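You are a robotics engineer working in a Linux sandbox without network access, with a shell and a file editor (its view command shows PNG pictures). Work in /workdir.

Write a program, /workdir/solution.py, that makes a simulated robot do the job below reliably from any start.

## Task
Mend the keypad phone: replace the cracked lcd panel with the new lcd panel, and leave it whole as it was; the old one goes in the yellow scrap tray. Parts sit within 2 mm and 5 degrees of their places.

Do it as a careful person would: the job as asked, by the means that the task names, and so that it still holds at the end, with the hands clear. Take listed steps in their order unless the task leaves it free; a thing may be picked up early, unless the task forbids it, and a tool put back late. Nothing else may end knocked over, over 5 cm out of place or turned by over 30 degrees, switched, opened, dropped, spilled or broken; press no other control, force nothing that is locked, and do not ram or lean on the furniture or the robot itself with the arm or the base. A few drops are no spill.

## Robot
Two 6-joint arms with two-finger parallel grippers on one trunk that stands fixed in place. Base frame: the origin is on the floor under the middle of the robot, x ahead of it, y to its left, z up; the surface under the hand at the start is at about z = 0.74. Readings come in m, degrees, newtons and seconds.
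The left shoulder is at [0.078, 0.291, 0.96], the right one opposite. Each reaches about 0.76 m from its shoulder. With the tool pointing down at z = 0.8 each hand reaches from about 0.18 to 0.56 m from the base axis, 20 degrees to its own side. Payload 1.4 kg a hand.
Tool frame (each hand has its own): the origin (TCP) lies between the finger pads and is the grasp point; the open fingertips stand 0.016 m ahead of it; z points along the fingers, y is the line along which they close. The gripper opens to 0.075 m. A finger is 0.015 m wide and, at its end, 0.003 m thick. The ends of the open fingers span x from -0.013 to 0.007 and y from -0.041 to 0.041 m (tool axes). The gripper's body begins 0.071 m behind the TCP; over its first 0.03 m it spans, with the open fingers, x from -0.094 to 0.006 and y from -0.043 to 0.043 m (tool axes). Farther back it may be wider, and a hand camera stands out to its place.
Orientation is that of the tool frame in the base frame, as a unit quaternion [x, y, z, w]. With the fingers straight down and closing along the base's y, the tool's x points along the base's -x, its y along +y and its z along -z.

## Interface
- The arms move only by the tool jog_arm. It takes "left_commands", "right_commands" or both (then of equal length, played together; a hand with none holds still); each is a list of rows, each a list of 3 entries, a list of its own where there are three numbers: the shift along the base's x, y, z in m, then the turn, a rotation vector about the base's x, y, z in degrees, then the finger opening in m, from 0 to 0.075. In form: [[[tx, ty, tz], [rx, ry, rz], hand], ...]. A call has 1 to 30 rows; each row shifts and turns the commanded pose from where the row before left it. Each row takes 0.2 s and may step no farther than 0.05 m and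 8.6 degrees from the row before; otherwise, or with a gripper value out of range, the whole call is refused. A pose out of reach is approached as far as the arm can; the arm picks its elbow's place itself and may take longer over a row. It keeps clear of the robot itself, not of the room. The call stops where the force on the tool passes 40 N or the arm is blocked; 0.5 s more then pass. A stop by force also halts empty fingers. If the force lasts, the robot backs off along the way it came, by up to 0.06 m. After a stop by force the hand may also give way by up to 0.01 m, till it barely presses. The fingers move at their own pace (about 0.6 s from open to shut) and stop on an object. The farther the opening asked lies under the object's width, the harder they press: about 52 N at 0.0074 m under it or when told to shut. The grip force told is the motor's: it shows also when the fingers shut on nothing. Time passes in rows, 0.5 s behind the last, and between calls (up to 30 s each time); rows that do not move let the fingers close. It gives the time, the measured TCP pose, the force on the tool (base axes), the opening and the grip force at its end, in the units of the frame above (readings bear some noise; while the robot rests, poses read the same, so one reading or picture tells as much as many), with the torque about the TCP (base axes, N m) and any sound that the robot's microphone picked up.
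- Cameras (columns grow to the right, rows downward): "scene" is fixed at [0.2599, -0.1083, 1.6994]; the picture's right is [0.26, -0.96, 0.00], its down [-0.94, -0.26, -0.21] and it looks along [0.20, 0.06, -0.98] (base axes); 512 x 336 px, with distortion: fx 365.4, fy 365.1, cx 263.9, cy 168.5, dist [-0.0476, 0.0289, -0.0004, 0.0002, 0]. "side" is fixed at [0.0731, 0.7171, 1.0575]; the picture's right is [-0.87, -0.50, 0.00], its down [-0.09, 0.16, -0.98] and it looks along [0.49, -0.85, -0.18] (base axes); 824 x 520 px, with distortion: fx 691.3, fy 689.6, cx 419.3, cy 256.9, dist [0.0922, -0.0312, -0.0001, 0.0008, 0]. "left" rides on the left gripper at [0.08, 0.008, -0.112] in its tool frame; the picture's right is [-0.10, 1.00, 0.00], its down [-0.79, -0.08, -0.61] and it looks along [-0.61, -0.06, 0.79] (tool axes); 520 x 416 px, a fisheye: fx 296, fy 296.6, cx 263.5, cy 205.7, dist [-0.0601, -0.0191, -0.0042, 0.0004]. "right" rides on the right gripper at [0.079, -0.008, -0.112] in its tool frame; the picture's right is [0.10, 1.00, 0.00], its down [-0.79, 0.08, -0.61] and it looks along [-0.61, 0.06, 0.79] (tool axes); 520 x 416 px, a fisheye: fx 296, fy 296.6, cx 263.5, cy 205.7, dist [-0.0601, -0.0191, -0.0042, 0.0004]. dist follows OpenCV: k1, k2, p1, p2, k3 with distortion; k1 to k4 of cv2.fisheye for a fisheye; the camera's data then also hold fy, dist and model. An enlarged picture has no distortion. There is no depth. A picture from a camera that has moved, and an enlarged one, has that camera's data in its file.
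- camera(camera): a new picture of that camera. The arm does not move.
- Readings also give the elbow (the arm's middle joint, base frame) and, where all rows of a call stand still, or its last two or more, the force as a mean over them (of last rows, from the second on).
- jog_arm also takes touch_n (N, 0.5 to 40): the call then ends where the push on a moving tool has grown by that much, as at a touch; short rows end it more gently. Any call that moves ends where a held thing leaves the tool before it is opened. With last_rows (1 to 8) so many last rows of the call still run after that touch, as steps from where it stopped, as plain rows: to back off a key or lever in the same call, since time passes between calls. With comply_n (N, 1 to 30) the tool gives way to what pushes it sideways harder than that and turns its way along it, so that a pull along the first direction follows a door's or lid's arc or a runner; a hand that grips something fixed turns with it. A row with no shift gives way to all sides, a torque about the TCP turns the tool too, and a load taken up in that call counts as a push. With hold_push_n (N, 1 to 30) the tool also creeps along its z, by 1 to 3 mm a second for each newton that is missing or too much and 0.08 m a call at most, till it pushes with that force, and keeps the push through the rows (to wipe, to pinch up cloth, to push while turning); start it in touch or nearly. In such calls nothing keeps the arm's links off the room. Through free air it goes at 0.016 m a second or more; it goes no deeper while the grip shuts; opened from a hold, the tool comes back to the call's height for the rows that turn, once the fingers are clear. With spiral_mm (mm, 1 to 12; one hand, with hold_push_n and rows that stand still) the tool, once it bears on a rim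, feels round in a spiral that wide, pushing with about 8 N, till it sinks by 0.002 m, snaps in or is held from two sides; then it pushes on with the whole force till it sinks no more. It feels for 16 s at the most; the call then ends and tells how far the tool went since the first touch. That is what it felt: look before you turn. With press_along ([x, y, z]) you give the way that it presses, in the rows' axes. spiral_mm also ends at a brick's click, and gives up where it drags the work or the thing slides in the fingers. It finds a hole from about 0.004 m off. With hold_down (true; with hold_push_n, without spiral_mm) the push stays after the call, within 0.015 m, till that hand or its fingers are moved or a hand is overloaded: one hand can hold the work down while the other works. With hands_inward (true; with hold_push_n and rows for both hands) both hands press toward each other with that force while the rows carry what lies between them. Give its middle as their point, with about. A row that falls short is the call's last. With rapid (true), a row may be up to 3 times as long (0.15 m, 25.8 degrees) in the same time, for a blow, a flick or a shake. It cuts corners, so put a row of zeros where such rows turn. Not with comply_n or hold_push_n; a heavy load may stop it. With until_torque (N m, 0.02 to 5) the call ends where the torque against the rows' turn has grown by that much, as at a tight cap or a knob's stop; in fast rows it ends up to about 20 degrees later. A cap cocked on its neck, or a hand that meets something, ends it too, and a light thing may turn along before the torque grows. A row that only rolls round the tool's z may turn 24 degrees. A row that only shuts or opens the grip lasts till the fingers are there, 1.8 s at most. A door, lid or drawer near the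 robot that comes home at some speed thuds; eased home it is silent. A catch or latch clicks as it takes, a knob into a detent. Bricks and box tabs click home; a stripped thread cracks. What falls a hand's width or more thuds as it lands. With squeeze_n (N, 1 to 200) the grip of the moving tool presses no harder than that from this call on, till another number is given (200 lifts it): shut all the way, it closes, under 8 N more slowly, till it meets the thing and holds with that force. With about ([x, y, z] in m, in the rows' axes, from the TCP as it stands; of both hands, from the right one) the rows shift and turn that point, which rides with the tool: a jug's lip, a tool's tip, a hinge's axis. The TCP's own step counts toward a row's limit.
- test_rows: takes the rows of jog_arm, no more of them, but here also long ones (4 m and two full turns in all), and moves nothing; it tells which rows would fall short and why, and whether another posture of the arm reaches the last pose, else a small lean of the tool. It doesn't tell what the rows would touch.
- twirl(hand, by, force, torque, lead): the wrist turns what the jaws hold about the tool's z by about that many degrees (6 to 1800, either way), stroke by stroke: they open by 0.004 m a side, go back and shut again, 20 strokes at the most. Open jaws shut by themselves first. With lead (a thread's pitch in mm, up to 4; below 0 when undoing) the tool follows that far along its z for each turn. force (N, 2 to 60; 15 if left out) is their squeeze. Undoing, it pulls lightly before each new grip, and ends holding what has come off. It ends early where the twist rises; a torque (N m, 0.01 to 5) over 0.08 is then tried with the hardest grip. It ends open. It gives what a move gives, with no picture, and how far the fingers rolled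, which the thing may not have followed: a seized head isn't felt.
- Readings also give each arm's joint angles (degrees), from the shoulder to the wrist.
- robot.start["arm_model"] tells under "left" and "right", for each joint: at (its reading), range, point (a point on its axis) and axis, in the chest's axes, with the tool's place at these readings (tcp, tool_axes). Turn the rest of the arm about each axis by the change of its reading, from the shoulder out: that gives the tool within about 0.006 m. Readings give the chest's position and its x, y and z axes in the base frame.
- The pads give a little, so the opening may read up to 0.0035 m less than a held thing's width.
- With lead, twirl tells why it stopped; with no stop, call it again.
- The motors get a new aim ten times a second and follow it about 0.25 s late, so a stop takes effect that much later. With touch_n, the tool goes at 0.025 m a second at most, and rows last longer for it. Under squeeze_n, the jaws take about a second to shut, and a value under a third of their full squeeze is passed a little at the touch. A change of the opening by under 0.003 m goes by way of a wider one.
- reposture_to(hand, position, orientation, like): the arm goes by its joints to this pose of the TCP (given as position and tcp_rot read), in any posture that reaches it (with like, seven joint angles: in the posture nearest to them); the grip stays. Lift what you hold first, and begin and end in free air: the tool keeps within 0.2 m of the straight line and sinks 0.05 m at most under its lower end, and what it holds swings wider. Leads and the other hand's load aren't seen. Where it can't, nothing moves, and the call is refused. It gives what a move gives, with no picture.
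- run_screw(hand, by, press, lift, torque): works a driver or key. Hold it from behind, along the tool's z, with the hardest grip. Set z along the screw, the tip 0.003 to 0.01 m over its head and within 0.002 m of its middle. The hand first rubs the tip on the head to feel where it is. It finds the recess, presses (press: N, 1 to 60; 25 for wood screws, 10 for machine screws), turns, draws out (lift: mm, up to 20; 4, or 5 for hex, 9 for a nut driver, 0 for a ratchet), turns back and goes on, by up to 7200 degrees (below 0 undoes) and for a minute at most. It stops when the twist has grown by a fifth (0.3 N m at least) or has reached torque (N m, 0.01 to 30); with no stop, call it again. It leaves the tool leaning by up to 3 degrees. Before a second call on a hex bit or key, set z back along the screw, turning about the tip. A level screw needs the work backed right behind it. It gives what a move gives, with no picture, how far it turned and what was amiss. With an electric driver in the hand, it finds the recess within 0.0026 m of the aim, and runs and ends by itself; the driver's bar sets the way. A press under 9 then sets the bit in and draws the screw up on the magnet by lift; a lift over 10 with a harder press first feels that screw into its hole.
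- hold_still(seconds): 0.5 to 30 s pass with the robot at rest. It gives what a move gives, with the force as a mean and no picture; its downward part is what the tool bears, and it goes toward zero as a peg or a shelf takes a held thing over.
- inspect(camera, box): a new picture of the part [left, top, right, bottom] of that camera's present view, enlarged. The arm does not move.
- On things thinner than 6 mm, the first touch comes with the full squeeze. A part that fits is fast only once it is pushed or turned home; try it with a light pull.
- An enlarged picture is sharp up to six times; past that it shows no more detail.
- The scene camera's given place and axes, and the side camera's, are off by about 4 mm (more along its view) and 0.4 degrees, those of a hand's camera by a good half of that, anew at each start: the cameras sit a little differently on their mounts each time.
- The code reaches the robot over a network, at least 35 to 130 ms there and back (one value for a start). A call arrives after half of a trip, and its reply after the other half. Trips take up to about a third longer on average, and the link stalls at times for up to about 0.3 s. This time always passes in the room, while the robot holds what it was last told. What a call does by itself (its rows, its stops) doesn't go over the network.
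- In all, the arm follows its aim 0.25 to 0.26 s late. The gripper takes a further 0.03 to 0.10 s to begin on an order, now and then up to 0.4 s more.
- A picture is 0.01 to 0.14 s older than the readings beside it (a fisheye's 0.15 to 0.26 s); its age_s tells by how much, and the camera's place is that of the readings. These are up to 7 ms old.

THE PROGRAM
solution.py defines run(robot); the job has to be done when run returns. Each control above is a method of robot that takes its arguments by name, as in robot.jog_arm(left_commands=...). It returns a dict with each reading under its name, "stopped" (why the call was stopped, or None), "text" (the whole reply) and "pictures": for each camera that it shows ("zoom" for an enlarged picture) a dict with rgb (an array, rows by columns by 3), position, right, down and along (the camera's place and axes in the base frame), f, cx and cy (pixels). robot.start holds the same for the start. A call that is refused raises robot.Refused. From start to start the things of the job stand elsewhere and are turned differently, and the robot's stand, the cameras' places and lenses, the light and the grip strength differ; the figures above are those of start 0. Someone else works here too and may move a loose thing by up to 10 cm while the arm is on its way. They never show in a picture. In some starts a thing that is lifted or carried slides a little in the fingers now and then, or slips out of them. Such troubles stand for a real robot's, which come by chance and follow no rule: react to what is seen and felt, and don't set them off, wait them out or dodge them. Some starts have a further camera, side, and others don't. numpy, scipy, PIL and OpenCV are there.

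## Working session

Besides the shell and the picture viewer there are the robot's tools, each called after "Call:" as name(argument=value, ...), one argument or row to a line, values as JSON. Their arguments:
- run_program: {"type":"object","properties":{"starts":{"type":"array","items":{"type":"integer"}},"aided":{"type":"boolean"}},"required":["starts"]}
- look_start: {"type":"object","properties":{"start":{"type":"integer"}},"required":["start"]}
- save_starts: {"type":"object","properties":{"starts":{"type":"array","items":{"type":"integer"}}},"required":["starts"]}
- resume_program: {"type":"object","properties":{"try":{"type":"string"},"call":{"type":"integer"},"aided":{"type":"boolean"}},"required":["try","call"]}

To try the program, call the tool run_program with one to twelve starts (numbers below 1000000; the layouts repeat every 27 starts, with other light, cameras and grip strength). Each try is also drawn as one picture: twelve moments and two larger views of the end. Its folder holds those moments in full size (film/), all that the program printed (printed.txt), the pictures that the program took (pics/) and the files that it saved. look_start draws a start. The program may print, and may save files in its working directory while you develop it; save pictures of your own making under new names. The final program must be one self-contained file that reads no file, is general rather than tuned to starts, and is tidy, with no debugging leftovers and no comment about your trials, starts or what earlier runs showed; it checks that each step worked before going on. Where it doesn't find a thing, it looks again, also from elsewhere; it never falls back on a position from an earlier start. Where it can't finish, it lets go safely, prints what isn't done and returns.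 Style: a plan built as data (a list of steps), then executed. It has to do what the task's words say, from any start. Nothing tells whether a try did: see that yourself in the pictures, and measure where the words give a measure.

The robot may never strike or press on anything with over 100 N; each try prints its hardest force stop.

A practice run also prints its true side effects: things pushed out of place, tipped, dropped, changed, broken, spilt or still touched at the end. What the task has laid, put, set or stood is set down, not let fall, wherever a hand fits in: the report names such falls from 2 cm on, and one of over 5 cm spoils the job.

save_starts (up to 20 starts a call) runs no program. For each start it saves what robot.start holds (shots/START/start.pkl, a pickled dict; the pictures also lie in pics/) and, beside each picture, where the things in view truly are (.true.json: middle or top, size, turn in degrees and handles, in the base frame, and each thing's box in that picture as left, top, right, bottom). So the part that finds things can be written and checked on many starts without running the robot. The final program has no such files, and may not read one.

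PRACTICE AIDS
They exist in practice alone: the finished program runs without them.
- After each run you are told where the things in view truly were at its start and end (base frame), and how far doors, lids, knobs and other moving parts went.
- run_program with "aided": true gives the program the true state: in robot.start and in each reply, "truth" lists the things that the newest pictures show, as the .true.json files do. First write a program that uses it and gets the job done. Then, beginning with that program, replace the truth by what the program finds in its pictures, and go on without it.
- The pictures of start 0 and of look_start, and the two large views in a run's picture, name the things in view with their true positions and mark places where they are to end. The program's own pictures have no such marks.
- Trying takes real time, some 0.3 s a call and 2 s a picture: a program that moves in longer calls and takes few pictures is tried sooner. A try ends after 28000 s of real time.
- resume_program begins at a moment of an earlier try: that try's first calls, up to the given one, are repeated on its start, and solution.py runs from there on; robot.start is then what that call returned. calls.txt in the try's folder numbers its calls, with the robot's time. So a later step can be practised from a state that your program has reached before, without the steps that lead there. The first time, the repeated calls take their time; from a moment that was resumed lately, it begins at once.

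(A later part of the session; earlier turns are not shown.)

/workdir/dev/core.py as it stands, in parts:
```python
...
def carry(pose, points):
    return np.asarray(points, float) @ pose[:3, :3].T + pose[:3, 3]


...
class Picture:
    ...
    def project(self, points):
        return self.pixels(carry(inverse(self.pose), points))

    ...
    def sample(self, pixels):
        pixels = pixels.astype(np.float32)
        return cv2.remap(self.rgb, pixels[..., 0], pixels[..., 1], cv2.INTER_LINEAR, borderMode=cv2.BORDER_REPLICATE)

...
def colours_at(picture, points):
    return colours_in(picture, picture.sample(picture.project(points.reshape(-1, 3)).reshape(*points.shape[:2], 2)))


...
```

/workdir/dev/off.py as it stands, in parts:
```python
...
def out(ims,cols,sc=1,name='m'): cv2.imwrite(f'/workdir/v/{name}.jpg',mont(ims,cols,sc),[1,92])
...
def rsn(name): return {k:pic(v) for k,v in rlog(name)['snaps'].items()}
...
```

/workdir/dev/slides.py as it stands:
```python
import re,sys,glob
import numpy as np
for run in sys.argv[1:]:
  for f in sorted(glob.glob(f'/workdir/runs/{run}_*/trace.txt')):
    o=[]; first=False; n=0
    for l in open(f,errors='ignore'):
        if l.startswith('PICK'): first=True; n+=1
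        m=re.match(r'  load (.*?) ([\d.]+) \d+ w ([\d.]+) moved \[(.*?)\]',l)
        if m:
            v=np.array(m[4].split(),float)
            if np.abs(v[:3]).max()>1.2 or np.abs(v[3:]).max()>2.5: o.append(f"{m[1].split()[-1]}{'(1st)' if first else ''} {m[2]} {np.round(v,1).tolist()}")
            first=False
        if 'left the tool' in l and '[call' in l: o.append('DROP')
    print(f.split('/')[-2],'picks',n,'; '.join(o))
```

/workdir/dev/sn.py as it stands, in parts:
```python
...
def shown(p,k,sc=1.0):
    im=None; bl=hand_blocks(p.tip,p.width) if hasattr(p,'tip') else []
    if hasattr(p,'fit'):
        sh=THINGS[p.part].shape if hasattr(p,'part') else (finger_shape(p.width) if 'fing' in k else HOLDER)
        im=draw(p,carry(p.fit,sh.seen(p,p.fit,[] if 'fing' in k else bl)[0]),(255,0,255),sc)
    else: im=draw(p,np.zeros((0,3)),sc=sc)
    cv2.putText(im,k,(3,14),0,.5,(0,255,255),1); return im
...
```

Call:
run_program(
  starts=[0,1,3,5,6,7,8,9,11,12,15,21],
)

```text
start 0: the program ran to its end; ended at 388 s after 262 calls; force stops 0; side effects: none; picture: runs/032_start0/film.png
truly, at the start (base frame, m): new lcd panel middle [0.549, -0.059, 0.742], turned -57.0 degrees; front housing middle [0.53, 0.092, 0.768], turned -90.0 degrees; rear housing middle [0.53, 0.092, 0.772], turned -90.0 degrees; red back cover middle [0.53, 0.092, 0.777], turned -90.0 degrees; scrap tray top [0.396, 0.026, 0.744], turned 2.0 degrees; yellow scrap tray middle [0.396, 0.026, 0.752], turned 2.0 degrees; purple cell middle [0.455, -0.233, 0.772], turned 98.0 degrees; purple cell middle [0.505, -0.233, 0.772], turned -90.0 degrees; purple cell middle [0.455, -0.283, 0.772], turned 145.0 degrees; purple cell middle [0.505, -0.283, 0.772], turned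 -43.0 degrees; purple cell middle [0.455, -0.333, 0.772], turned -168.0 degrees; purple cell middle [0.505, -0.333, 0.772], turned 4.0 degrees; purple cell middle [0.455, -0.383, 0.772], turned -121.0 degrees; purple cell middle [0.505, -0.383, 0.772], turned 51.0 degrees; blue control board middle [0.59, -0.308, 0.755], turned -92.0 degrees
truly, at the end (base frame, m): new lcd panel middle [0.53, 0.068, 0.767], turned -90.0 degrees; front housing middle [0.53, 0.092, 0.768], turned -90.0 degrees; rear housing middle [0.53, 0.092, 0.772], turned -90.0 degrees; red back cover middle [0.53, 0.092, 0.777], turned -90.0 degrees; cracked lcd panel middle [0.386, 0.029, 0.746], turned 140.0 degrees; scrap tray top [0.397, 0.026, 0.744], turned 1.0 degrees; purple cell middle [0.455, -0.383, 0.772], turned -121.0 degrees; purple cell middle [0.455, -0.333, 0.772], turned -168.0 degrees; purple cell middle [0.455, -0.283, 0.772], turned 145.0 degrees; purple cell middle [0.505, -0.383, 0.772], turned 51.0 degrees; power bank base middle [0.515, -0.503, 0.794], turned -90.0 degrees; purple cell middle [0.505, -0.333, 0.772], turned 4.0 degrees; purple cell middle [0.455, -0.233, 0.772], turned 98.0 degrees; purple cell middle [0.505, -0.283, 0.772], turned -43.0 degrees; purple cell middle [0.505, -0.233, 0.772], turned -90.0 degrees

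start 1: the program ran to its end; ended at 440 s after 257 calls; force stops 0; side effects: none; picture: runs/032_start1/film.png
truly, at the start (base frame, m): new lcd panel middle [0.468, -0.131, 0.75], turned -103.0 degrees; front housing middle [0.53, 0.042, 0.768], turned -90.0 degrees; rear housing middle [0.53, 0.042, 0.772], turned -90.0 degrees; red back cover middle [0.53, 0.042, 0.777], turned -90.0 degrees; scrap tray top [0.592, -0.108, 0.744], turned 59.0 degrees; purple cell middle [0.455, -0.283, 0.772], turned 98.0 degrees; purple cell middle [0.455, -0.333, 0.772], turned 145.0 degrees; purple cell middle [0.505, -0.283, 0.772], turned -90.0 degrees; purple cell middle [0.455, -0.383, 0.772], turned -168.0 degrees; purple cell middle [0.505, -0.333, 0.772], turned -43.0 degrees; purple cell middle [0.505, -0.383, 0.772], turned 4.0 degrees; purple cell middle [0.455, -0.433, 0.772], turned -121.0 degrees; yellow scrap tray middle [0.592, -0.108, 0.752], turned 59.0 degrees; purple cell middle [0.505, -0.433, 0.772], turned 51.0 degrees; blue control board middle [0.59, -0.358, 0.755], turned -92.0 degrees
truly, at the end (base frame, m): new lcd panel middle [0.53, 0.018, 0.767], turned -90.0 degrees; green main board middle [0.451, -0.006, 0.741], turned -99.0 degrees; tiny loudspeaker middle [0.444, -0.043, 0.743], turned -99.0 degrees; camera module middle [0.447, -0.025, 0.744], turned -99.0 degrees; white flat battery middle [0.342, 0.142, 0.749], turned -93.0 degrees; front housing middle [0.53, 0.042, 0.768], turned -90.0 degrees; rear housing middle [0.341, 0.123, 0.745], turned -93.0 degrees; red back cover middle [0.412, 0.119, 0.743], turned -89.0 degrees; cracked lcd panel middle [0.579, -0.119, 0.746], turned -161.0 degrees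; scrap tray top [0.592, -0.108, 0.744], turned 59.0 degrees; purple cell middle [0.505, -0.283, 0.772], turned -90.0 degrees; purple cell middle [0.505, -0.333, 0.772], turned -43.0 degrees; purple cell middle [0.455, -0.283, 0.772], turned 98.0 degrees; purple cell middle [0.455, -0.333, 0.772], turned 145.0 degrees; purple cell middle [0.505, -0.383, 0.772], turned 4.0 degrees; purple cell middle [0.455, -0.383, 0.772], turned -168.0 degrees
take off the cover: the left arm was stopped: stopped in row 19 (left hand): the held thing left the tool; the commanded pose is now the measured one
put the cracked panel in the scrap tray: the right arm was stopped: row 1 (row 1: the arm can't take that pose from this posture; short by 0.0 m and 3.0 degrees)
fit the new panel: the new panel is not where it was
fit the new panel: the new panel is not where it was
fit the new panel: did not find the new panel
fit the new panel: did not find the new panel
fit the new panel: did not find the new panel
not done: fit the new panel

start 3: the program ran to its end; ended at 242 s after 144 calls; force stops 0; side effects: none; picture: runs/032_start3/film.png
truly, at the start (base frame, m): new lcd panel middle [0.536, -0.062, 0.742], turned -72.0 degrees; front housing middle [0.53, 0.092, 0.768], turned -90.0 degrees; rear housing middle [0.53, 0.092, 0.772], turned -90.0 degrees; red back cover middle [0.53, 0.092, 0.777], turned -90.0 degrees; scrap tray top [0.661, -0.038, 0.744], turned -92.0 degrees; purple cell middle [0.455, -0.233, 0.772], turned 98.0 degrees; purple cell middle [0.455, -0.283, 0.772], turned 145.0 degrees; purple cell middle [0.505, -0.233, 0.772], turned -90.0 degrees; purple cell middle [0.505, -0.283, 0.772], turned -43.0 degrees; purple cell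 middle [0.455, -0.333, 0.772], turned -168.0 degrees; purple cell middle [0.505, -0.333, 0.772], turned 4.0 degrees; purple cell middle [0.455, -0.383, 0.772], turned -121.0 degrees
truly, at the end (base frame, m): new lcd panel middle [0.536, -0.062, 0.742], turned -72.0 degrees; green main board middle [0.451, 0.023, 0.741], turned -101.0 degrees; tiny loudspeaker middle [0.443, -0.014, 0.743], turned -101.0 degrees; camera module middle [0.447, 0.005, 0.744], turned -101.0 degrees; white flat battery middle [0.42, 0.167, 0.749], turned -90.0 degrees; front housing middle [0.53, 0.092, 0.768], turned -90.0 degrees; rear housing middle [0.421, 0.147, 0.745], turned -90.0 degrees; red back cover middle [0.341, 0.126, 0.743], turned -98.0 degrees; cracked lcd panel middle [0.473, 0.029, 0.743], turned -101.0 degrees; scrap tray top [0.661, -0.038, 0.744], turned -92.0 degrees; yellow scrap tray middle [0.661, -0.038, 0.752], turned -92.0 degrees; purple cell middle [0.455, -0.233, 0.772], turned 98.0 degrees; purple cell middle [0.505, -0.233, 0.772], turned -90.0 degrees; purple cell middle [0.455, -0.283, 0.772], turned 145.0 degrees; purple cell middle [0.505, -0.283, 0.772], turned -43.0 degrees; purple cell middle [0.455, -0.333, 0.772], turned -168.0 degrees
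put the cracked panel in the scrap tray: the left arm was stopped: stopped in row 11 (left hand): the held thing left the tool; the commanded pose is now the measured one
put the cracked panel in the scrap tray: the cracked panel is not where it was
put the cracked panel in the scrap tray: the cracked panel is not where it was
put the cracked panel in the scrap tray: the cracked panel is not where it was
put the cracked panel in the scrap tray: the cracked panel is not where it was
not done: put the cracked panel in the scrap tray

start 5: the program ran to its end; ended at 437 s after 302 calls; force stops 1, the hardest at 40 N; side effects: none; picture: runs/032_start5/film.png
truly, at the start (base frame, m): new lcd panel middle [0.448, -0.032, 0.747], turned -66.0 degrees; front housing middle [0.53, 0.142, 0.768], turned -90.0 degrees; rear housing middle [0.53, 0.142, 0.772], turned -90.0 degrees; red back cover middle [0.53, 0.142, 0.777], turned -90.0 degrees; scrap tray top [0.592, -0.082, 0.744], turned -121.0 degrees; purple cell middle [0.455, -0.183, 0.772], turned 98.0 degrees; purple cell middle [0.455, -0.233, 0.772], turned 145.0 degrees; purple cell middle [0.505, -0.183, 0.772], turned -90.0 degrees; purple cell middle [0.455, -0.283, 0.772], turned -168.0 degrees; purple cell middle [0.505, -0.233, 0.772], turned -43.0 degrees; purple cell middle [0.505, -0.283, 0.772], turned 4.0 degrees; purple cell middle [0.455, -0.333, 0.772], turned -121.0 degrees; yellow scrap tray middle [0.592, -0.082, 0.752], turned -121.0 degrees; purple cell middle [0.505, -0.333, 0.772], turned 51.0 degrees; blue control board middle [0.59, -0.258, 0.755], turned -92.0 degrees
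truly, at the end (base frame, m): new lcd panel middle [0.53, 0.118, 0.767], turned -90.0 degrees; front housing middle [0.53, 0.142, 0.768], turned -90.0 degrees; rear housing middle [0.53, 0.142, 0.772], turned -90.0 degrees; red back cover middle [0.53, 0.142, 0.777], turned -90.0 degrees; cracked lcd panel middle [0.582, -0.092, 0.746], turned -159.0 degrees; scrap tray top [0.592, -0.082, 0.744], turned -121.0 degrees; purple cell middle [0.455, -0.333, 0.772], turned -121.0 degrees; purple cell middle [0.455, -0.283, 0.772], turned -168.0 degrees; purple cell middle [0.505, -0.333, 0.772], turned 51.0 degrees; power bank base middle [0.515, -0.453, 0.794], turned -90.0 degrees; purple cell middle [0.455, -0.233, 0.772], turned 145.0 degrees; purple cell middle [0.505, -0.283, 0.772], turned 4.0 degrees; purple cell middle [0.455, -0.183, 0.772], turned 98.0 degrees; purple cell middle [0.505, -0.233, 0.772], turned -43.0 degrees
fit the new panel: the new panel is not where it was
snap the rear housing on: the left arm was stopped: stopped in row 2 (left hand): the force on the tool passed its limit at 40 N (the readings are from after the stop); the commanded pose is now the measured one

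start 6: the program ran to its end; ended at 441 s after 297 calls; force stops 0; side effects: none; picture: runs/032_start6/film.png
truly, at the start (base frame, m): new lcd panel middle [0.605, -0.087, 0.742], turned -107.0 degrees; front housing middle [0.53, 0.142, 0.768], turned -90.0 degrees; rear housing middle [0.53, 0.142, 0.772], turned -90.0 degrees; red back cover middle [0.53, 0.142, 0.777], turned -90.0 degrees; scrap tray top [0.641, 0.025, 0.744], turned -21.0 degrees; purple cell middle [0.455, -0.183, 0.772], turned 98.0 degrees; purple cell middle [0.455, -0.233, 0.772], turned 145.0 degrees; purple cell middle [0.505, -0.183, 0.772], turned -90.0 degrees; purple cell middle [0.455, -0.283, 0.772], turned -168.0 degrees; purple cell middle [0.505, -0.233, 0.772], turned -43.0 degrees; purple cell middle [0.505, -0.283, 0.772], turned 4.0 degrees; purple cell middle [0.455, -0.333, 0.772], turned -121.0 degrees; purple cell middle [0.505, -0.333, 0.772], turned 51.0 degrees; blue control board middle [0.59, -0.258, 0.755], turned -92.0 degrees; yellow scrap tray middle [0.641, 0.025, 0.752], turned -21.0 degrees; grey top plate middle [0.68, -0.258, 0.752], turned -88.0 degrees
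truly, at the end (base frame, m): new lcd panel middle [0.53, 0.118, 0.767], turned -90.0 degrees; front housing middle [0.53, 0.142, 0.768], turned -90.0 degrees; rear housing middle [0.53, 0.142, 0.772], turned -90.0 degrees; red back cover middle [0.53, 0.142, 0.777], turned -90.0 degrees; cracked lcd panel middle [0.633, 0.026, 0.746], turned 154.0 degrees; scrap tray top [0.641, 0.025, 0.744], turned -21.0 degrees; purple cell middle [0.455, -0.333, 0.772], turned -121.0 degrees; purple cell middle [0.455, -0.283, 0.772], turned -168.0 degrees; power bank base middle [0.515, -0.453, 0.794], turned -90.0 degrees; purple cell middle [0.505, -0.333, 0.772], turned 51.0 degrees; purple cell middle [0.455, -0.233, 0.772], turned 145.0 degrees; purple cell middle [0.505, -0.283, 0.772], turned 4.0 degrees; purple cell middle [0.455, -0.183, 0.772], turned 98.0 degrees; purple cell middle [0.505, -0.233, 0.772], turned -43.0 degrees

start 7: the program ran to its end; ended at 427 s after 279 calls; force stops 0; side effects: none; picture: runs/032_start7/film.png
truly, at the start (base frame, m): new lcd panel middle [0.449, -0.165, 0.742], turned -117.0 degrees; front housing middle [0.53, 0.042, 0.768], turned -90.0 degrees; rear housing middle [0.53, 0.042, 0.772], turned -90.0 degrees; red back cover middle [0.53, 0.042, 0.777], turned -90.0 degrees; scrap tray top [0.575, -0.15, 0.744], turned -133.0 degrees; purple cell middle [0.455, -0.283, 0.772], turned 98.0 degrees; purple cell middle [0.455, -0.333, 0.772], turned 145.0 degrees; purple cell middle [0.505, -0.283, 0.772], turned -90.0 degrees; purple cell middle [0.505, -0.333, 0.772], turned -43.0 degrees; purple cell middle [0.455, -0.383, 0.772], turned -168.0 degrees; yellow scrap tray middle [0.575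, -0.15, 0.752], turned -133.0 degrees; purple cell middle [0.505, -0.383, 0.772], turned 4.0 degrees; purple cell middle [0.455, -0.433, 0.772], turned -121.0 degrees; purple cell middle [0.505, -0.433, 0.772], turned 51.0 degrees; blue control board middle [0.59, -0.358, 0.755], turned -92.0 degrees
truly, at the end (base frame, m): new lcd panel middle [0.53, 0.018, 0.767], turned -90.0 degrees; front housing middle [0.53, 0.042, 0.768], turned -90.0 degrees; rear housing middle [0.53, 0.042, 0.772], turned -90.0 degrees; red back cover middle [0.53, 0.042, 0.777], turned -90.0 degrees; cracked lcd panel middle [0.572, -0.155, 0.746], turned -165.0 degrees; scrap tray top [0.575, -0.15, 0.744], turned -133.0 degrees; purple cell middle [0.455, -0.433, 0.772], turned -121.0 degrees; purple cell middle [0.455, -0.383, 0.772], turned -168.0 degrees; purple cell middle [0.455, -0.333, 0.772], turned 145.0 degrees; purple cell middle [0.505, -0.433, 0.772], turned 51.0 degrees; purple cell middle [0.455, -0.283, 0.772], turned 98.0 degrees; purple cell middle [0.505, -0.383, 0.772], turned 4.0 degrees; purple cell middle [0.505, -0.333, 0.772], turned -43.0 degrees; power bank base middle [0.515, -0.553, 0.794], turned -90.0 degrees; purple cell middle [0.505, -0.283, 0.772], turned -90.0 degrees

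start 8: the program ran to its end; ended at 410 s after 269 calls; force stops 0; side effects: none; picture: runs/032_start8/film.png
truly, at the start (base frame, m): new lcd panel middle [0.422, -0.123, 0.742], turned -74.0 degrees; front housing middle [0.53, 0.042, 0.768], turned -90.0 degrees; rear housing middle [0.53, 0.042, 0.772], turned -90.0 degrees; red back cover middle [0.53, 0.042, 0.777], turned -90.0 degrees; scrap tray top [0.602, -0.131, 0.744], turned -60.0 degrees; purple cell middle [0.455, -0.283, 0.772], turned 98.0 degrees; purple cell middle [0.455, -0.333, 0.772], turned 145.0 degrees; purple cell middle [0.505, -0.283, 0.772], turned -90.0 degrees; purple cell middle [0.505, -0.333, 0.772], turned -43.0 degrees; purple cell middle [0.455, -0.383, 0.772], turned -168.0 degrees; yellow scrap tray middle [0.602, -0.131, 0.752], turned -60.0 degrees; purple cell middle [0.505, -0.383, 0.772], turned 4.0 degrees; purple cell middle [0.455, -0.433, 0.772], turned -121.0 degrees; purple cell middle [0.505, -0.433, 0.772], turned 51.0 degrees; blue control board middle [0.59, -0.358, 0.755], turned -92.0 degrees
truly, at the end (base frame, m): new lcd panel middle [0.53, 0.018, 0.767], turned -90.0 degrees; front housing middle [0.53, 0.042, 0.768], turned -90.0 degrees; rear housing middle [0.53, 0.042, 0.772], turned -90.0 degrees; red back cover middle [0.53, 0.042, 0.777], turned -90.0 degrees; cracked lcd panel middle [0.596, -0.131, 0.746], turned -162.0 degrees; scrap tray top [0.602, -0.131, 0.744], turned -60.0 degrees; purple cell middle [0.455, -0.433, 0.772], turned -121.0 degrees; purple cell middle [0.455, -0.383, 0.772], turned -168.0 degrees; purple cell middle [0.455, -0.333, 0.772], turned 145.0 degrees; purple cell middle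 [0.505, -0.433, 0.772], turned 51.0 degrees; purple cell middle [0.455, -0.283, 0.772], turned 98.0 degrees; purple cell middle [0.505, -0.383, 0.772], turned 4.0 degrees; purple cell middle [0.505, -0.333, 0.772], turned -43.0 degrees; power bank base middle [0.515, -0.553, 0.794], turned -90.0 degrees; purple cell middle [0.505, -0.283, 0.772], turned -90.0 degrees

start 9: the program ran to its end; ended at 349 s after 200 calls; force stops 0; side effects: none; picture: runs/032_start9/film.png
truly, at the start (base frame, m): new lcd panel middle [0.455, -0.026, 0.742], turned -98.0 degrees; front housing middle [0.53, 0.042, 0.768], turned -90.0 degrees; rear housing middle [0.53, 0.042, 0.772], turned -90.0 degrees; red back cover middle [0.53, 0.042, 0.777], turned -90.0 degrees; scrap tray top [0.337, -0.03, 0.744], turned -74.0 degrees; yellow scrap tray middle [0.337, -0.03, 0.752], turned -74.0 degrees; purple cell middle [0.455, -0.283, 0.772], turned 98.0 degrees; purple cell middle [0.455, -0.333, 0.772], turned 145.0 degrees; purple cell middle [0.505, -0.283, 0.772], turned -90.0 degrees; purple cell middle [0.505, -0.333, 0.772], turned -43.0 degrees; purple cell middle [0.455, -0.383, 0.772], turned -168.0 degrees
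truly, at the end (base frame, m): new lcd panel middle [0.53, 0.018, 0.767], turned -90.0 degrees; green main board middle [0.452, 0.085, 0.741], turned -90.0 degrees; tiny loudspeaker middle [0.452, 0.047, 0.743], turned -90.0 degrees; camera module middle [0.452, 0.066, 0.744], turned -89.0 degrees; white flat battery middle [0.378, 0.144, 0.749], turned -89.0 degrees; front housing middle [0.53, 0.042, 0.768], turned -90.0 degrees; rear housing middle [0.378, 0.124, 0.745], turned -89.0 degrees; red back cover middle [0.308, 0.161, 0.743], turned -90.0 degrees; cracked lcd panel middle [0.331, -0.02, 0.746], turned 130.0 degrees; scrap tray top [0.337, -0.03, 0.744], turned -73.0 degrees; purple cell middle [0.505, -0.283, 0.772], turned -90.0 degrees; purple cell middle [0.505, -0.333, 0.772], turned -43.0 degrees; purple cell middle [0.455, -0.283, 0.772], turned 98.0 degrees; purple cell middle [0.455, -0.333, 0.772], turned 145.0 degrees; purple cell middle [0.505, -0.383, 0.772], turned 4.0 degrees; purple cell middle [0.455, -0.383, 0.772], turned -168.0 degrees
fit the new panel: the new panel is not where it was
fit the new panel: the new panel is not where it was
fit the new panel: the new panel is not where it was
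fit the new panel: did not find the new panel
fit the new panel: did not find the new panel
not done: fit the new panel

start 11: the program ran to its end; ended at 384 s after 252 calls; force stops 0; side effects: none; picture: runs/032_start11/film.png
truly, at the start (base frame, m): new lcd panel middle [0.595, -0.139, 0.742], turned -88.0 degrees; front housing middle [0.53, 0.042, 0.768], turned -90.0 degrees; rear housing middle [0.53, 0.042, 0.772], turned -90.0 degrees; red back cover middle [0.53, 0.042, 0.777], turned -90.0 degrees; scrap tray top [0.42, 0.016, 0.744], turned -28.0 degrees; yellow scrap tray middle [0.42, 0.016, 0.752], turned -28.0 degrees; purple cell middle [0.455, -0.283, 0.772], turned 98.0 degrees; purple cell middle [0.455, -0.333, 0.772], turned 145.0 degrees; purple cell middle [0.505, -0.283, 0.772], turned -90.0 degrees; purple cell middle [0.505, -0.333, 0.772], turned -43.0 degrees; purple cell middle [0.455, -0.383, 0.772], turned -168.0 degrees; purple cell middle [0.505, -0.383, 0.772], turned 4.0 degrees; purple cell middle [0.455, -0.433, 0.772], turned -121.0 degrees; purple cell middle [0.505, -0.433, 0.772], turned 51.0 degrees; blue control board middle [0.59, -0.358, 0.755], turned -92.0 degrees
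truly, at the end (base frame, m): new lcd panel middle [0.53, 0.018, 0.767], turned -90.0 degrees; front housing middle [0.53, 0.042, 0.768], turned -90.0 degrees; rear housing middle [0.53, 0.042, 0.772], turned -90.0 degrees; red back cover middle [0.53, 0.042, 0.777], turned -90.0 degrees; cracked lcd panel middle [0.407, 0.024, 0.746], turned 141.0 degrees; scrap tray top [0.42, 0.016, 0.744], turned -28.0 degrees; purple cell middle [0.455, -0.433, 0.772], turned -121.0 degrees; purple cell middle [0.455, -0.383, 0.772], turned -168.0 degrees; purple cell middle [0.455, -0.333, 0.772], turned 145.0 degrees; purple cell middle [0.505, -0.433, 0.772], turned 51.0 degrees; purple cell middle [0.455, -0.283, 0.772], turned 98.0 degrees; purple cell middle [0.505, -0.383, 0.772], turned 4.0 degrees; purple cell middle [0.505, -0.333, 0.772], turned -43.0 degrees; power bank base middle [0.515, -0.553, 0.794], turned -90.0 degrees; purple cell middle [0.505, -0.283, 0.772], turned -90.0 degrees

start 12: the program ran to its end; ended at 427 s after 281 calls; force stops 0; side effects: none; picture: runs/032_start12/film.png
truly, at the start (base frame, m): new lcd panel middle [0.47, -0.089, 0.742], turned -102.0 degrees; front housing middle [0.53, 0.142, 0.768], turned -90.0 degrees; rear housing middle [0.53, 0.142, 0.772], turned -90.0 degrees; red back cover middle [0.53, 0.142, 0.777], turned -90.0 degrees; scrap tray top [0.604, -0.053, 0.744], turned -97.0 degrees; purple cell middle [0.455, -0.183, 0.772], turned 98.0 degrees; purple cell middle [0.455, -0.233, 0.772], turned 145.0 degrees; purple cell middle [0.505, -0.183, 0.772], turned -90.0 degrees; purple cell middle [0.455, -0.283, 0.772], turned -168.0 degrees; purple cell middle [0.505, -0.233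, 0.772], turned -43.0 degrees; purple cell middle [0.505, -0.283, 0.772], turned 4.0 degrees; purple cell middle [0.455, -0.333, 0.772], turned -121.0 degrees; yellow scrap tray middle [0.604, -0.053, 0.752], turned -97.0 degrees; purple cell middle [0.505, -0.333, 0.772], turned 51.0 degrees; blue control board middle [0.59, -0.258, 0.755], turned -92.0 degrees
truly, at the end (base frame, m): new lcd panel middle [0.53, 0.118, 0.767], turned -90.0 degrees; front housing middle [0.53, 0.142, 0.768], turned -90.0 degrees; rear housing middle [0.53, 0.142, 0.772], turned -90.0 degrees; red back cover middle [0.53, 0.142, 0.777], turned -90.0 degrees; cracked lcd panel middle [0.597, -0.061, 0.746], turned -156.0 degrees; scrap tray top [0.604, -0.053, 0.744], turned -97.0 degrees; purple cell middle [0.455, -0.333, 0.772], turned -121.0 degrees; purple cell middle [0.455, -0.283, 0.772], turned -168.0 degrees; power bank base middle [0.515, -0.453, 0.794], turned -90.0 degrees; purple cell middle [0.505, -0.333, 0.772], turned 51.0 degrees; purple cell middle [0.455, -0.233, 0.772], turned 145.0 degrees; purple cell middle [0.505, -0.283, 0.772], turned 4.0 degrees; purple cell middle [0.455, -0.183, 0.772], turned 98.0 degrees; purple cell middle [0.505, -0.233, 0.772], turned -43.0 degrees
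fit the new panel: the new panel is not where it was

start 15: the program ran to its end; ended at 385 s after 254 calls; force stops 0; side effects: none; picture: runs/032_start15/film.png
truly, at the start (base frame, m): new lcd panel middle [0.442, 0.072, 0.742], turned -106.0 degrees; front housing middle [0.53, 0.142, 0.768], turned -90.0 degrees; rear housing middle [0.53, 0.142, 0.772], turned -90.0 degrees; red back cover middle [0.53, 0.142, 0.777], turned -90.0 degrees; scrap tray top [0.646, 0.013, 0.744], turned -92.0 degrees; purple cell middle [0.455, -0.183, 0.772], turned 98.0 degrees; purple cell middle [0.455, -0.233, 0.772], turned 145.0 degrees; purple cell middle [0.505, -0.183, 0.772], turned -90.0 degrees; purple cell middle [0.505, -0.233, 0.772], turned -43.0 degrees; purple cell middle [0.455, -0.283, 0.772], turned -168.0 degrees; purple cell middle [0.505, -0.283, 0.772], turned 4.0 degrees; purple cell middle [0.455, -0.333, 0.772], turned -121.0 degrees; purple cell middle [0.505, -0.333, 0.772], turned 51.0 degrees; blue control board middle [0.59, -0.258, 0.755], turned -92.0 degrees; yellow scrap tray middle [0.646, 0.013, 0.752], turned -92.0 degrees; grey top plate middle [0.68, -0.258, 0.752], turned -88.0 degrees
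truly, at the end (base frame, m): new lcd panel middle [0.53, 0.118, 0.767], turned -90.0 degrees; front housing middle [0.53, 0.142, 0.768], turned -90.0 degrees; rear housing middle [0.53, 0.142, 0.772], turned -89.0 degrees; red back cover middle [0.53, 0.142, 0.777], turned -90.0 degrees; cracked lcd panel middle [0.645, 0.016, 0.746], turned 155.0 degrees; scrap tray top [0.646, 0.013, 0.744], turned -92.0 degrees; purple cell middle [0.455, -0.333, 0.772], turned -121.0 degrees; purple cell middle [0.455, -0.283, 0.772], turned -168.0 degrees; power bank base middle [0.515, -0.453, 0.794], turned -90.0 degrees; purple cell middle [0.505, -0.333, 0.772], turned 51.0 degrees; purple cell middle [0.455, -0.233, 0.772], turned 145.0 degrees; purple cell middle [0.505, -0.283, 0.772], turned 4.0 degrees; purple cell middle [0.455, -0.183, 0.772], turned 98.0 degrees; purple cell middle [0.505, -0.233, 0.772], turned -43.0 degrees

start 21: the program ran to its end; ended at 374 s after 260 calls; force stops 1, the hardest at 40 N; side effects: kp panel is still touched; picture: runs/032_start21/film.png
truly, at the start (base frame, m): new lcd panel middle [0.585, -0.036, 0.742], turned -111.0 degrees; front housing middle [0.53, 0.092, 0.768], turned -90.0 degrees; rear housing middle [0.53, 0.092, 0.772], turned -90.0 degrees; red back cover middle [0.53, 0.092, 0.777], turned -90.0 degrees; scrap tray top [0.391, 0.053, 0.744], turned 24.0 degrees; yellow scrap tray middle [0.391, 0.053, 0.752], turned 24.0 degrees; purple cell middle [0.455, -0.233, 0.772], turned 98.0 degrees; purple cell middle [0.455, -0.283, 0.772], turned 145.0 degrees; purple cell middle [0.505, -0.233, 0.772], turned -90.0 degrees; purple cell middle [0.505, -0.283, 0.772], turned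 -43.0 degrees; purple cell middle [0.455, -0.333, 0.772], turned -168.0 degrees; purple cell middle [0.505, -0.333, 0.772], turned 4.0 degrees; purple cell middle [0.455, -0.383, 0.772], turned -121.0 degrees
truly, at the end (base frame, m): new lcd panel middle [0.369, 0.063, 0.746], turned -110.0 degrees; green main board middle [0.324, -0.069, 0.741], turned -134.0 degrees; tiny loudspeaker middle [0.298, -0.097, 0.743], turned -134.0 degrees; camera module middle [0.311, -0.083, 0.744], turned -134.0 degrees; white flat battery middle [0.376, 0.2, 0.749], turned -90.0 degrees; front housing middle [0.53, 0.092, 0.768], turned -90.0 degrees; rear housing middle [0.376, 0.181, 0.745], turned -90.0 degrees; red back cover middle [0.308, 0.19, 0.743], turned -89.0 degrees; cracked lcd panel middle [0.411, 0.059, 0.746], turned 160.0 degrees; scrap tray top [0.387, 0.066, 0.744], turned 16.0 degrees; yellow scrap tray middle [0.387, 0.066, 0.752], turned 16.0 degrees; purple cell middle [0.455, -0.233, 0.772], turned 98.0 degrees; purple cell middle [0.505, -0.233, 0.772], turned -90.0 degrees; purple cell middle [0.455, -0.383, 0.772], turned -121.0 degrees; purple cell middle [0.455, -0.333, 0.772], turned -168.0 degrees; purple cell middle [0.455, -0.283, 0.772], turned 145.0 degrees
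take off the cover: the left arm was stopped: stopped in row 1 (left hand): the force on the tool passed its limit at 40 N (the readings are from after the stop); the commanded pose is now the measured one
put the cracked panel in the scrap tray: the left arm was stopped: stopped in row 19 (left hand): the held thing left the tool; the commanded pose is now the measured one
fit the new panel: the right arm was stopped: row 28 (row 28: the arm would meet the robot's body; short by 0.01 m and 3.0 degrees)
fit the new panel: the new panel is not where it was
fit the new panel: the fingers missed the new panel
fit the new panel: the fingers missed the new panel
fit the new panel: the fingers missed the new panel
not done: fit the new panel
```

```bash
cd /workdir; python3 dev/slides.py 032; for s in 9; do echo "#### $s"; awk '/===== fit the new/{f=1} f' runs/032_start$s/trace.txt | cut -c1-220 | head -90; done
```

```text
032_start0 picks 9 panel(1st) 0.94 [-0.1, -0.0, -1.3, -0.4, -0.1, -0.3]
032_start1 picks 8 DROP; panel(1st) 0.95 [-0.1, 0.4, -1.3, -0.3, -0.1, -0.0]; panel(1st) 0.9 [0.2, -0.6, 7.5, 0.1, 0.6, 0.3]
032_start11 picks 9 cover(1st) 0.75 [0.0, 0.1, 1.5, -1.2, -0.0, 0.0]; cover 0.88 [0.1, 0.4, -2.2, 1.9, 0.3, 0.2]; panel 0.85 [-0.3, 0.4, 0.5, 1.0, -3.0, 1.0]; board(1st) 0.81 [-0.5, -1.6, -0.3, 0.5, 1.2, -0.6]; cover(1st) 0.86 [-0.1, -1.4, 0.4, -0.2, 0.6, -0.7]
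032_start12 picks 11 board 0.8 [0.0, -0.5, 1.6, -0.6, -0.2, 0.2]
032_start15 picks 9 panel(1st) 0.86 [-1.3, -0.0, -0.5, 0.4, 0.4, 0.0]; board 0.84 [0.1, -0.3, 2.1, -0.3, -0.7, 0.2]
032_start21 picks 10 DROP; panel(1st) 0.94 [-0.2, -0.4, -1.8, -0.2, 0.0, -0.2]
032_start3 picks 8 DROP
032_start5 picks 12 panel(1st) 0.98 [-1.2, 0.0, -0.0, 0.6, 0.2, -0.1]; board(1st) 0.69 [0.3, 1.0, -1.3, 0.5, 0.0, 0.1]; board 0.72 [0.0, -0.2, 1.2, 0.0, -0.4, -0.2]
032_start6 picks 10 panel(1st) 0.88 [0.0, -0.1, -1.4, -0.3, -1.1, -0.4]; board(1st) 0.83 [0.0, -1.4, -1.0, 0.0, 0.4, -0.2]
032_start7 picks 10 
032_start8 picks 10 board 0.75 [0.1, 0.4, -2.0, 0.5, -2.8, -1.4]; board(1st) 0.75 [-0.2, -1.4, -1.2, 0.4, 0.4, 0.0]
032_start9 picks 7 
#### 9
===== fit the new panel n 101
direct 1.03 left (270, 17)
PICK new panel left (270, 17) n 101
  see new panel 1.0 117 moved [-1.55  0.93  0.22  0.45 -0.22 -0.00] at [450.45 -19.07 740.22] tilt 0.51 seat 
  lined [ 0.08  0.51  0.89  0.16  0.36 -0.06] n 106
  see new panel 0.89 100 moved [-0.47 -0.76  0.06 -0.09  0.30 -0.05] at [449.98 -19.83 740.28] tilt 0.38 seat 
TROUBLE fit the new panel the new panel is not where it was n 107
search new panel 0.92 [452.00 -20.00 740.00] -7.5
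direct 1.03 left (270, 17)
PICK new panel left (270, 17) n 113
  see new panel 1.0 117 moved [-1.30  0.31  0.41  0.38 -0.28 -0.06] at [450.70 -19.69 740.41] tilt 0.47 seat 
  lined [-0.47  0.12  0.46  0.10  0.35 -0.24] n 118
  see new panel 0.9 101 moved [-0.47 -0.31 -0.10  0.08  0.25 -0.02] at [450.23 -19.99 740.31] tilt 0.46 seat 
TROUBLE fit the new panel the new panel is not where it was n 119
search new panel 0.92 [452.00 -22.00 740.00] -7.5
direct 0.81 left (270, 17)
PICK new panel left (270, 17) n 125
  see new panel 0.93 104 moved [-1.28  2.84  0.53  0.44 -0.21 -0.04] at [450.72 -19.16 740.53] tilt 0.49 seat 
  lined [ 1.30 -0.10 -0.06  0.17  0.50  0.15] n 130
  see new panel 0.89 100 moved [-0.69 -0.36 -0.21  0.00  0.18 -0.08] at [450.02 -19.52 740.32] tilt 0.44 seat 
   land 5 5 sank 5.72 ahead [ 0.06  2.92  0.03  0.11  0.31 -0.09] lag 1.35 push 1.75 F [-3.70  3.20  6.10]
  grip 33.8 n 133 [-0.81 -0.25  1.05  0.09 -0.27 -0.20]
  load new panel 0.93 87 w 33.8 moved [-0.24 -1.12 -0.34 -0.14  0.48  0.19] held [  0.08   1.75   1.75 -16.92  -0.20  -0.01]
FIT new panel n 135
  load new panel 0.91 86 w 33.8 moved [ 0.01  0.00 -0.02  0.02 -0.28  0.00] held [  0.08   1.75   1.77 -16.94   0.07   0.03]
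  sync left 0.97 134 [-1.38 -1.72  0.28  0.04 -0.05 -0.23]
  seat [-2.76 -0.79 20.63  0.22 -0.35 -0.79]
  lined [-0.10  0.06 -0.13  0.38 -0.10  0.01] n 145
  sync left 0.98 127 [ 0.42  0.90 -0.13  0.00  0.05  0.18]
  seat [ 3.18  2.05  4.73  2.08 -2.07  0.09]
  lined [ 0.49  0.34 -0.00  0.38 -0.12  0.07] n 147
  sync left 0.98 126 [-0.07  0.15 -0.13  0.01  0.02  0.01]
  seat [ 2.97  1.91  4.71  2.07 -2.09 -0.01]
   land 3 3 sank 3.46 ahead [ 0.01  2.24 -0.09  0.08  0.02 -0.01] lag 1.5 push 0.75 F [-2.00  0.40  2.80]
  load new panel 0.91 85 w 33.8 moved [ 0.04  0.02 -0.03 -0.91  0.02 -0.03] held [  0.04   1.70   1.83 -16.02   0.04   0.04]
  sync left 0.97 109 [ 0.26 -0.88  0.62 -0.15 -0.08 -0.05]
  home? [ 0.32 -0.24  0.31  0.31 -0.25  0.68  0.31 -0.25  0.98  0.31 -0.25  1.35]
  sync left 0.94 159 [ 0.35  0.50 -0.37  0.00  0.00  0.04]
  see new panel 0.93 104 moved [ 0.27 -0.06  0.05  0.38 -0.08  0.05] at [525.59  22.47 765.54] tilt 0.39 seat [ 0.27 -0.06  0.05  0.38 -0.08  0.05]
TROUBLE fit the new panel the new panel is not where it was n 156
search new panel 0.69 [538.00  22.00 740.00] 0.0
search new panel 0.69 [328.00 -18.00 740.00] -135.0
search new panel 0.57 [448.00 126.00 740.00] 172.5
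search new panel 0.69 [328.00 -18.00 740.00] -135.0
search new panel 0.62 [550.00   2.00 740.00] 0.0
search new panel 0.6 [374.00 100.00 740.00] -30.0
search new panel 0.69 [328.00 -18.00 740.00] -142.5
search new panel 0.58 [562.00  12.00 740.00] 0.0
search new panel 0.58 [ 408.00 -102.00  740.00] -142.5
search new panel 0.68 [330.00 -14.00 740.00] -135.0
search new panel 0.56 [448.00 146.00 740.00] -82.5
search new panel 0.55 [512.00  92.00 740.00] 15.0
search new panel 0.64 [546.00  -6.00 740.00] 0.0
search new panel 0.6 [674.00 358.00 740.00] 105.0
search new panel 0.57 [450.00 132.00 740.00] 172.5
search new panel 0.69 [328.00 -14.00 740.00] -142.5
search new panel 0.56 [546.00  46.00 740.00] 0.0
search new panel 0.55 [492.00 188.00 740.00] -90.0
search new panel 0.67 [330.00 -16.00 740.00] -142.5
search new panel 0.63 [374.00 106.00 740.00] -7.5
search new panel 0.59 [512.00 -30.00 740.00] -97.5
search new panel 0.66 [326.00 -16.00 740.00] -135.0
search new panel 0.6 [ 474.00 -122.00  740.00] -75.0
search new panel 0.55 [498.00 -20.00 740.00] 22.5
search new panel 0.53 [ 388.00 -192.00  740.00] -150.0
search new panel 0.53 [ 402.00 -220.00  740.00] 22.5
search new panel 0.53 [428.00 -12.00 740.00] 127.5
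TROUBLE fit the new panel did not find the new panel n 178
search new panel 0.69 [538.00  22.00 740.00] 0.0
search new panel 0.69 [330.00 -16.00 740.00] -142.5
search new panel 0.57 [448.00 126.00 740.00] 172.5
search new panel 0.7 [328.00 -18.00 740.00] -135.0
search new panel 0.61 [548.00   2.00 740.00] 0.0
search new panel 0.59 [370.00 104.00 740.00] 127.5
search new panel 0.7 [328.00 -18.00 740.00] -135.0
search new panel 0.59 [404.00 -98.00 740.00] -142.5
search new panel 0.58 [302.00 126.00 740.00] -90.0
search new panel 0.67 [328.00 -14.00 740.00] -135.0
search new panel 0.56 [510.00  92.00 740.00] 7.5
search new panel 0.54 [448.00 144.00 740.00] -90.0
search new panel 0.68 [546.00  -6.00 740.00] 0.0
search new panel 0.6 [682.00 358.00 740.00] 105.0
search new panel 0.57 [448.00 132.00 740.00] 180.0
search new panel 0.67 [328.00 -14.00 740.00] -142.5
search new panel 0.57 [546.00  46.00 740.00] 0.0
search new panel 0.56 [312.00 134.00 740.00] 180.0
search new panel 0.67 [328.00 -16.00 740.00] -135.0
search new panel 0.61 [378.00 108.00 740.00] -15.0
search new panel 0.6 [514.00 -32.00 740.00] -97.5
search new panel 0.67 [328.00 -16.00 740.00] -142.5
```

```bash
cd /workdir; cat dev/sn.py dev/sub.py dev/lg.py; for s in 1; do echo "#### $s"; awk '/===== fit the new/{f=1} f' runs/032_start$s/trace.txt | grep -av "lined\|land\|sync" | cut -c1-220 | head -70; done
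```

```text
# usage: sn.py run key [key...] : draws the fits of the snaps whose names start with the keys
from off import *
def shown(p,k,sc=1.0):
    im=None; bl=hand_blocks(p.tip,p.width) if hasattr(p,'tip') else []
    if hasattr(p,'fit'):
        sh=THINGS[p.part].shape if hasattr(p,'part') else (finger_shape(p.width) if 'fing' in k else HOLDER)
        im=draw(p,carry(p.fit,sh.seen(p,p.fit,[] if 'fing' in k else bl)[0]),(255,0,255),sc)
    else: im=draw(p,np.zeros((0,3)),sc=sc)
    cv2.putText(im,k,(3,14),0,.5,(0,255,255),1); return im
if __name__=='__main__':
    S=rsn(sys.argv[1]); keys=sys.argv[2:]
    if not keys: print(list(S))
    else:
        ks=[k for q in keys for k in S if k.startswith(q) or q==k[3:]]
        out([shown(S[k],k,1.0 if len(ks)>4 else 1.5) for k in ks],3 if len(ks)>4 else 2)
def sub(f,*pairs):
    f='/workdir/src/'+f; s=open(f).read()
    for a,b in pairs:
        assert s.count(a)==1,(f,s.count(a),a)
        s=s.replace(a,b)
    open(f,'w').write(s)
def between(f,a,b,new):
    f='/workdir/src/'+f; s=open(f).read(); i=s.index(a); j=s.index(b,i+1) if b else len(s); open(f,'w').write(s[:i]+new+s[j:])
from off import *
d=rlog(sys.argv[1]); L=d['log']; a,b=int(sys.argv[2]),int(sys.argv[3]); base=min(d['states']) if d['states'] else 0
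for c in range(a,b+1):
    if c-1-base>=len(L): break
    n,kw,r=L[c-1-base]
    side='left' if 'left_commands' in kw else 'right' if 'right_commands' in kw else kw.get('camera',kw.get('hand'))
    if n in('inspect','camera'): print(c,n,side); continue
    st=pickle.loads(d['states'][c]) if c in d['states'] else None
    print(c,n,side,len(kw.get(side+'_commands',[])),'t',r['time'],r[side+'_position'],r[side+'_joint angles'],'aim',st and st['arms'][side=='right']['aim'],'F',r[side+'_contact_force'],'w',r[side+'_gripper_width'],r['stopped'] or '',[(k,v) for k,v in r.items() if 'reach' in k or 'heard' in k or 'short' in k or 'clear' in k])
#### 1
===== fit the new panel n 126
direct -7.99 left (270, 17)
relay 1.85 [350.00   0.00 740.00] -90.0 right (270, 0) left (270, 17)
PICK new panel right (270, 0) n 126
  see new panel 0.35 39 moved [-25.60 -15.04 -10.11  -2.05   5.74   2.37] at [ 450.40 -141.04  729.89] tilt 6.1 seat 
TROUBLE fit the new panel the new panel is not where it was n 128
search new panel 0.92 [ 476.00 -126.00  740.00] -15.0
direct -7.99 left (270, 17)
relay 1.85 [350.00   0.00 740.00] -90.0 right (270, 0) left (270, 17)
PICK new panel right (270, 0) n 134
  see new panel 1.0 112 moved [-1.30  0.21  8.61  0.02  0.54  2.05] at [ 474.70 -125.79  748.61] tilt 0.54 seat 
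  see new panel 1.0 112 moved [-1.03  2.24 -0.56  0.20 -0.12  0.29] at [ 473.67 -123.55  748.05] tilt 0.47 seat 
  see new panel 1.0 112 moved [ 0.31 -0.54 -0.16 -0.01 -0.12 -0.15] at [ 473.98 -124.09  747.89] tilt 0.36 seat 
  grip 33.9 n 150 [ 1.90  2.47  9.84  1.85 -1.57 -0.13]
  load new panel 0.9 89 w 33.9 moved [ 0.18 -0.57  7.50  0.09  0.59  0.28] held [-0.11 -1.91 -7.41 -2.10  0.53 -0.18]
SET DOWN new panel [350.00   0.00 740.00] n 152
  load new panel 0.89 87 w 33.9 moved [-0.04  0.00  0.14 -0.02 -0.00 -0.03] held [-0.10 -1.87 -7.56 -2.10  0.56 -0.16]
PICK new panel left (270, 17) n 158
  see new panel 0.93 104 moved [ 1.84 -1.37  1.57 -0.19  0.20  0.10] at [356.10   2.01 741.57] tilt 0.28 seat 
  see new panel 0.93 104 moved [ 0.41 -0.20  0.09  0.20 -0.08  0.04] at [356.51   1.81 741.67] tilt 0.12 seat 
  grip 34.2 n 167 [ 1.41 -1.27  1.23 -0.01 -0.61  0.09]
  load new panel 0.96 90 w 34.2 moved [ 0.01  0.09  0.31 -0.08  0.66  0.10] held [  0.09  -0.95   1.59 -16.95   0.13  -0.18]
FIT new panel n 169
  load new panel 0.91 86 w 34.2 moved [ 0.01 -0.09  0.22 -0.15 -0.20 -0.07] held [  0.09  -0.86   1.37 -16.80   0.31  -0.07]
  seat [-1.38  0.31 15.92  0.24 -0.23 -0.42]
  seat [ 2.93  0.93  4.47  1.68 -2.34 -0.06]
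  load new panel 0.94 88 w 34.2 moved [ 0.02  0.02 -0.09 -0.69 -0.04 -0.03] held [  0.07  -0.90   1.45 -16.11   0.35  -0.05]
  home? [-0.27 -0.19 -0.00 -0.25 -0.19  0.38 -0.28 -0.21  0.84 -0.26 -0.21  1.23]
  see new panel 0.93 104 moved [ 0.28 -0.04  0.07  0.29 -0.04  0.04] at [536.82  24.72 765.66] tilt 0.29 seat [ 0.28 -0.04  0.07  0.29 -0.04  0.04]
TROUBLE fit the new panel the new panel is not where it was n 188
search new panel 0.7 [ 588.00 -114.00  740.00] -75.0
search new panel 0.63 [546.00  26.00 740.00] 0.0
search new panel 0.54 [464.00  38.00 740.00] 165.0
search new panel 0.6 [642.00 114.00 740.00] 90.0
search new panel 0.6 [556.00   8.00 740.00] -7.5
search new panel 0.57 [604.00 -32.00 740.00] 142.5
search new panel 0.6 [566.00  12.00 740.00] 0.0
search new panel 0.59 [ 416.00 -108.00  740.00] -165.0
search new panel 0.57 [460.00  14.00 740.00] -97.5
search new panel 0.55 [438.00  64.00 740.00] 37.5
search new panel 0.55 [506.00 118.00 740.00] 22.5
search new panel 0.54 [440.00  30.00 740.00] -60.0
search new panel 0.67 [552.00  -6.00 740.00] 0.0
search new panel 0.6 [678.00 362.00 740.00] -90.0
search new panel 0.56 [444.00  -2.00 740.00] 97.5
search new panel 0.64 [ 588.00 -114.00  740.00] -67.5
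search new panel 0.59 [ 620.00 -108.00  740.00] 90.0
search new panel 0.58 [ 648.00 -112.00  740.00] 90.0
search new panel 0.67 [ 584.00 -110.00  740.00] -75.0
search new panel 0.6 [414.00  90.00 740.00] -90.0
search new panel 0.6 [456.00  -8.00 740.00] -97.5
search new panel 0.6 [450.00   8.00 740.00] -82.5
search new panel 0.59 [ 472.00 -152.00  740.00] -75.0
search new panel 0.58 [ 478.00 -274.00  740.00] 90.0
search new panel 0.68 [ 586.00 -114.00  740.00] -75.0
search new panel 0.6 [ 664.00 -222.00  740.00] -75.0
search new panel 0.6 [456.00 -20.00 740.00] 30.0
TROUBLE fit the new panel did not find the new panel n 211
search new panel 0.7 [ 588.00 -114.00  740.00] -67.5
search new panel 0.63 [546.00  26.00 740.00] 0.0
search new panel 0.53 [464.00  38.00 740.00] 165.0
search new panel 0.61 [556.00   8.00 740.00] -7.5
search new panel 0.6 [648.00 112.00 740.00] 90.0
search new panel 0.58 [606.00 -34.00 740.00] -37.5
search new panel 0.61 [450.00  16.00 740.00] -82.5
search new panel 0.59 [ 410.00 -102.00  740.00] -165.0
search new panel 0.57 [522.00 -22.00 740.00] -112.5
search new panel 0.55 [450.00  -2.00 740.00] -105.0
search new panel 0.55 [438.00  64.00 740.00] 37.5
search new panel 0.54 [516.00  94.00 740.00] 15.0
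```

```bash
cd /workdir/dev; cat > t26.py <<'X'
from sn import *
ims=[]
for run,ks in (('032_start9',['107see','156see']),('032_start1',['128see','136see','188see']),('032_start5',None)):
    S=rsn(run)
    if ks is None: ks=[k for k in S if k.endswith('see') and S[k].part=='new panel'][:2]+[]
    for k in ks:
        if k not in S: print(run,k,[q for q in S if q.endswith('see')]); continue
        p=S[k]; pts=carry(p.fit,[(x,y,3) for x in range(-10,11) for y in range(-20,1)]); c=colours_at(p,pts[None])
        print(run,k,{n:round(v.mean(),2) for n,v in c.items()}, p.sample(p.project(carry(p.fit,[(0,-10.5,3),(12,-5,3)]))[None]))
        ims.append(shown(p,k,1.0))
out(ims,4)
X
python3 t26.py
```

```text
032_start9 107see {'bench': np.float64(0.0), 'red': np.float64(0.0), 'orange': np.float64(0.0), 'yellow': np.float64(0.0), 'green': np.float64(0.08), 'pale': np.float64(0.99), 'white': np.float64(0.99), 'grey': np.float64(0.0), 'dark': np.float64(0.0)} [[[185.17 220.52 206.49]
  [195.13 201.75 205.88]]]
032_start9 156see {'bench': np.float64(0.0), 'red': np.float64(0.0), 'orange': np.float64(0.0), 'yellow': np.float64(0.0), 'green': np.float64(0.0), 'pale': np.float64(1.0), 'white': np.float64(1.0), 'grey': np.float64(0.0), 'dark': np.float64(0.0)} [[[185.09 206.23 202.83]
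  [150.67 155.89 159.53]]]
032_start1 128see {'bench': np.float64(0.0), 'red': np.float64(0.0), 'orange': np.float64(0.0), 'yellow': np.float64(0.0), 'green': np.float64(0.21), 'pale': np.float64(0.8), 'white': np.float64(0.75), 'grey': np.float64(0.05), 'dark': np.float64(0.0)} [[[135.87 126.87 116.00]
  [ 33.00  42.72  52.45]]]
032_start1 136see {'bench': np.float64(0.0), 'red': np.float64(0.0), 'orange': np.float64(0.0), 'yellow': np.float64(0.0), 'green': np.float64(0.26), 'pale': np.float64(0.76), 'white': np.float64(0.75), 'grey': np.float64(0.0), 'dark': np.float64(0.0)} [[[ 30.57  93.19  42.10]
  [135.41 126.41 116.41]]]
032_start1 188see {'bench': np.float64(0.0), 'red': np.float64(0.0), 'orange': np.float64(0.0), 'yellow': np.float64(0.0), 'green': np.float64(0.0), 'pale': np.float64(1.0), 'white': np.float64(1.0), 'grey': np.float64(0.0), 'dark': np.float64(0.0)} [[[185.22 206.39 186.15]
  [148.41 150.41 144.91]]]
032_start5 136see {'bench': np.float64(0.33), 'red': np.float64(0.0), 'orange': np.float64(0.0), 'yellow': np.float64(0.0), 'green': np.float64(0.0), 'pale': np.float64(0.0), 'white': np.float64(0.0), 'grey': np.float64(0.66), 'dark': np.float64(0.71)} [[[ 43.61  43.61  44.36]
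  [ 65.65  93.75 126.72]]]
032_start5 144see {'bench': np.float64(0.0), 'red': np.float64(0.0), 'orange': np.float64(0.0), 'yellow': np.float64(0.0), 'green': np.float64(0.26), 'pale': np.float64(0.75), 'white': np.float64(0.64), 'grey': np.float64(0.12), 'dark': np.float64(0.0)} [[[ 20.25  91.75  40.88]
  [147.55 149.04 146.55]]]
```

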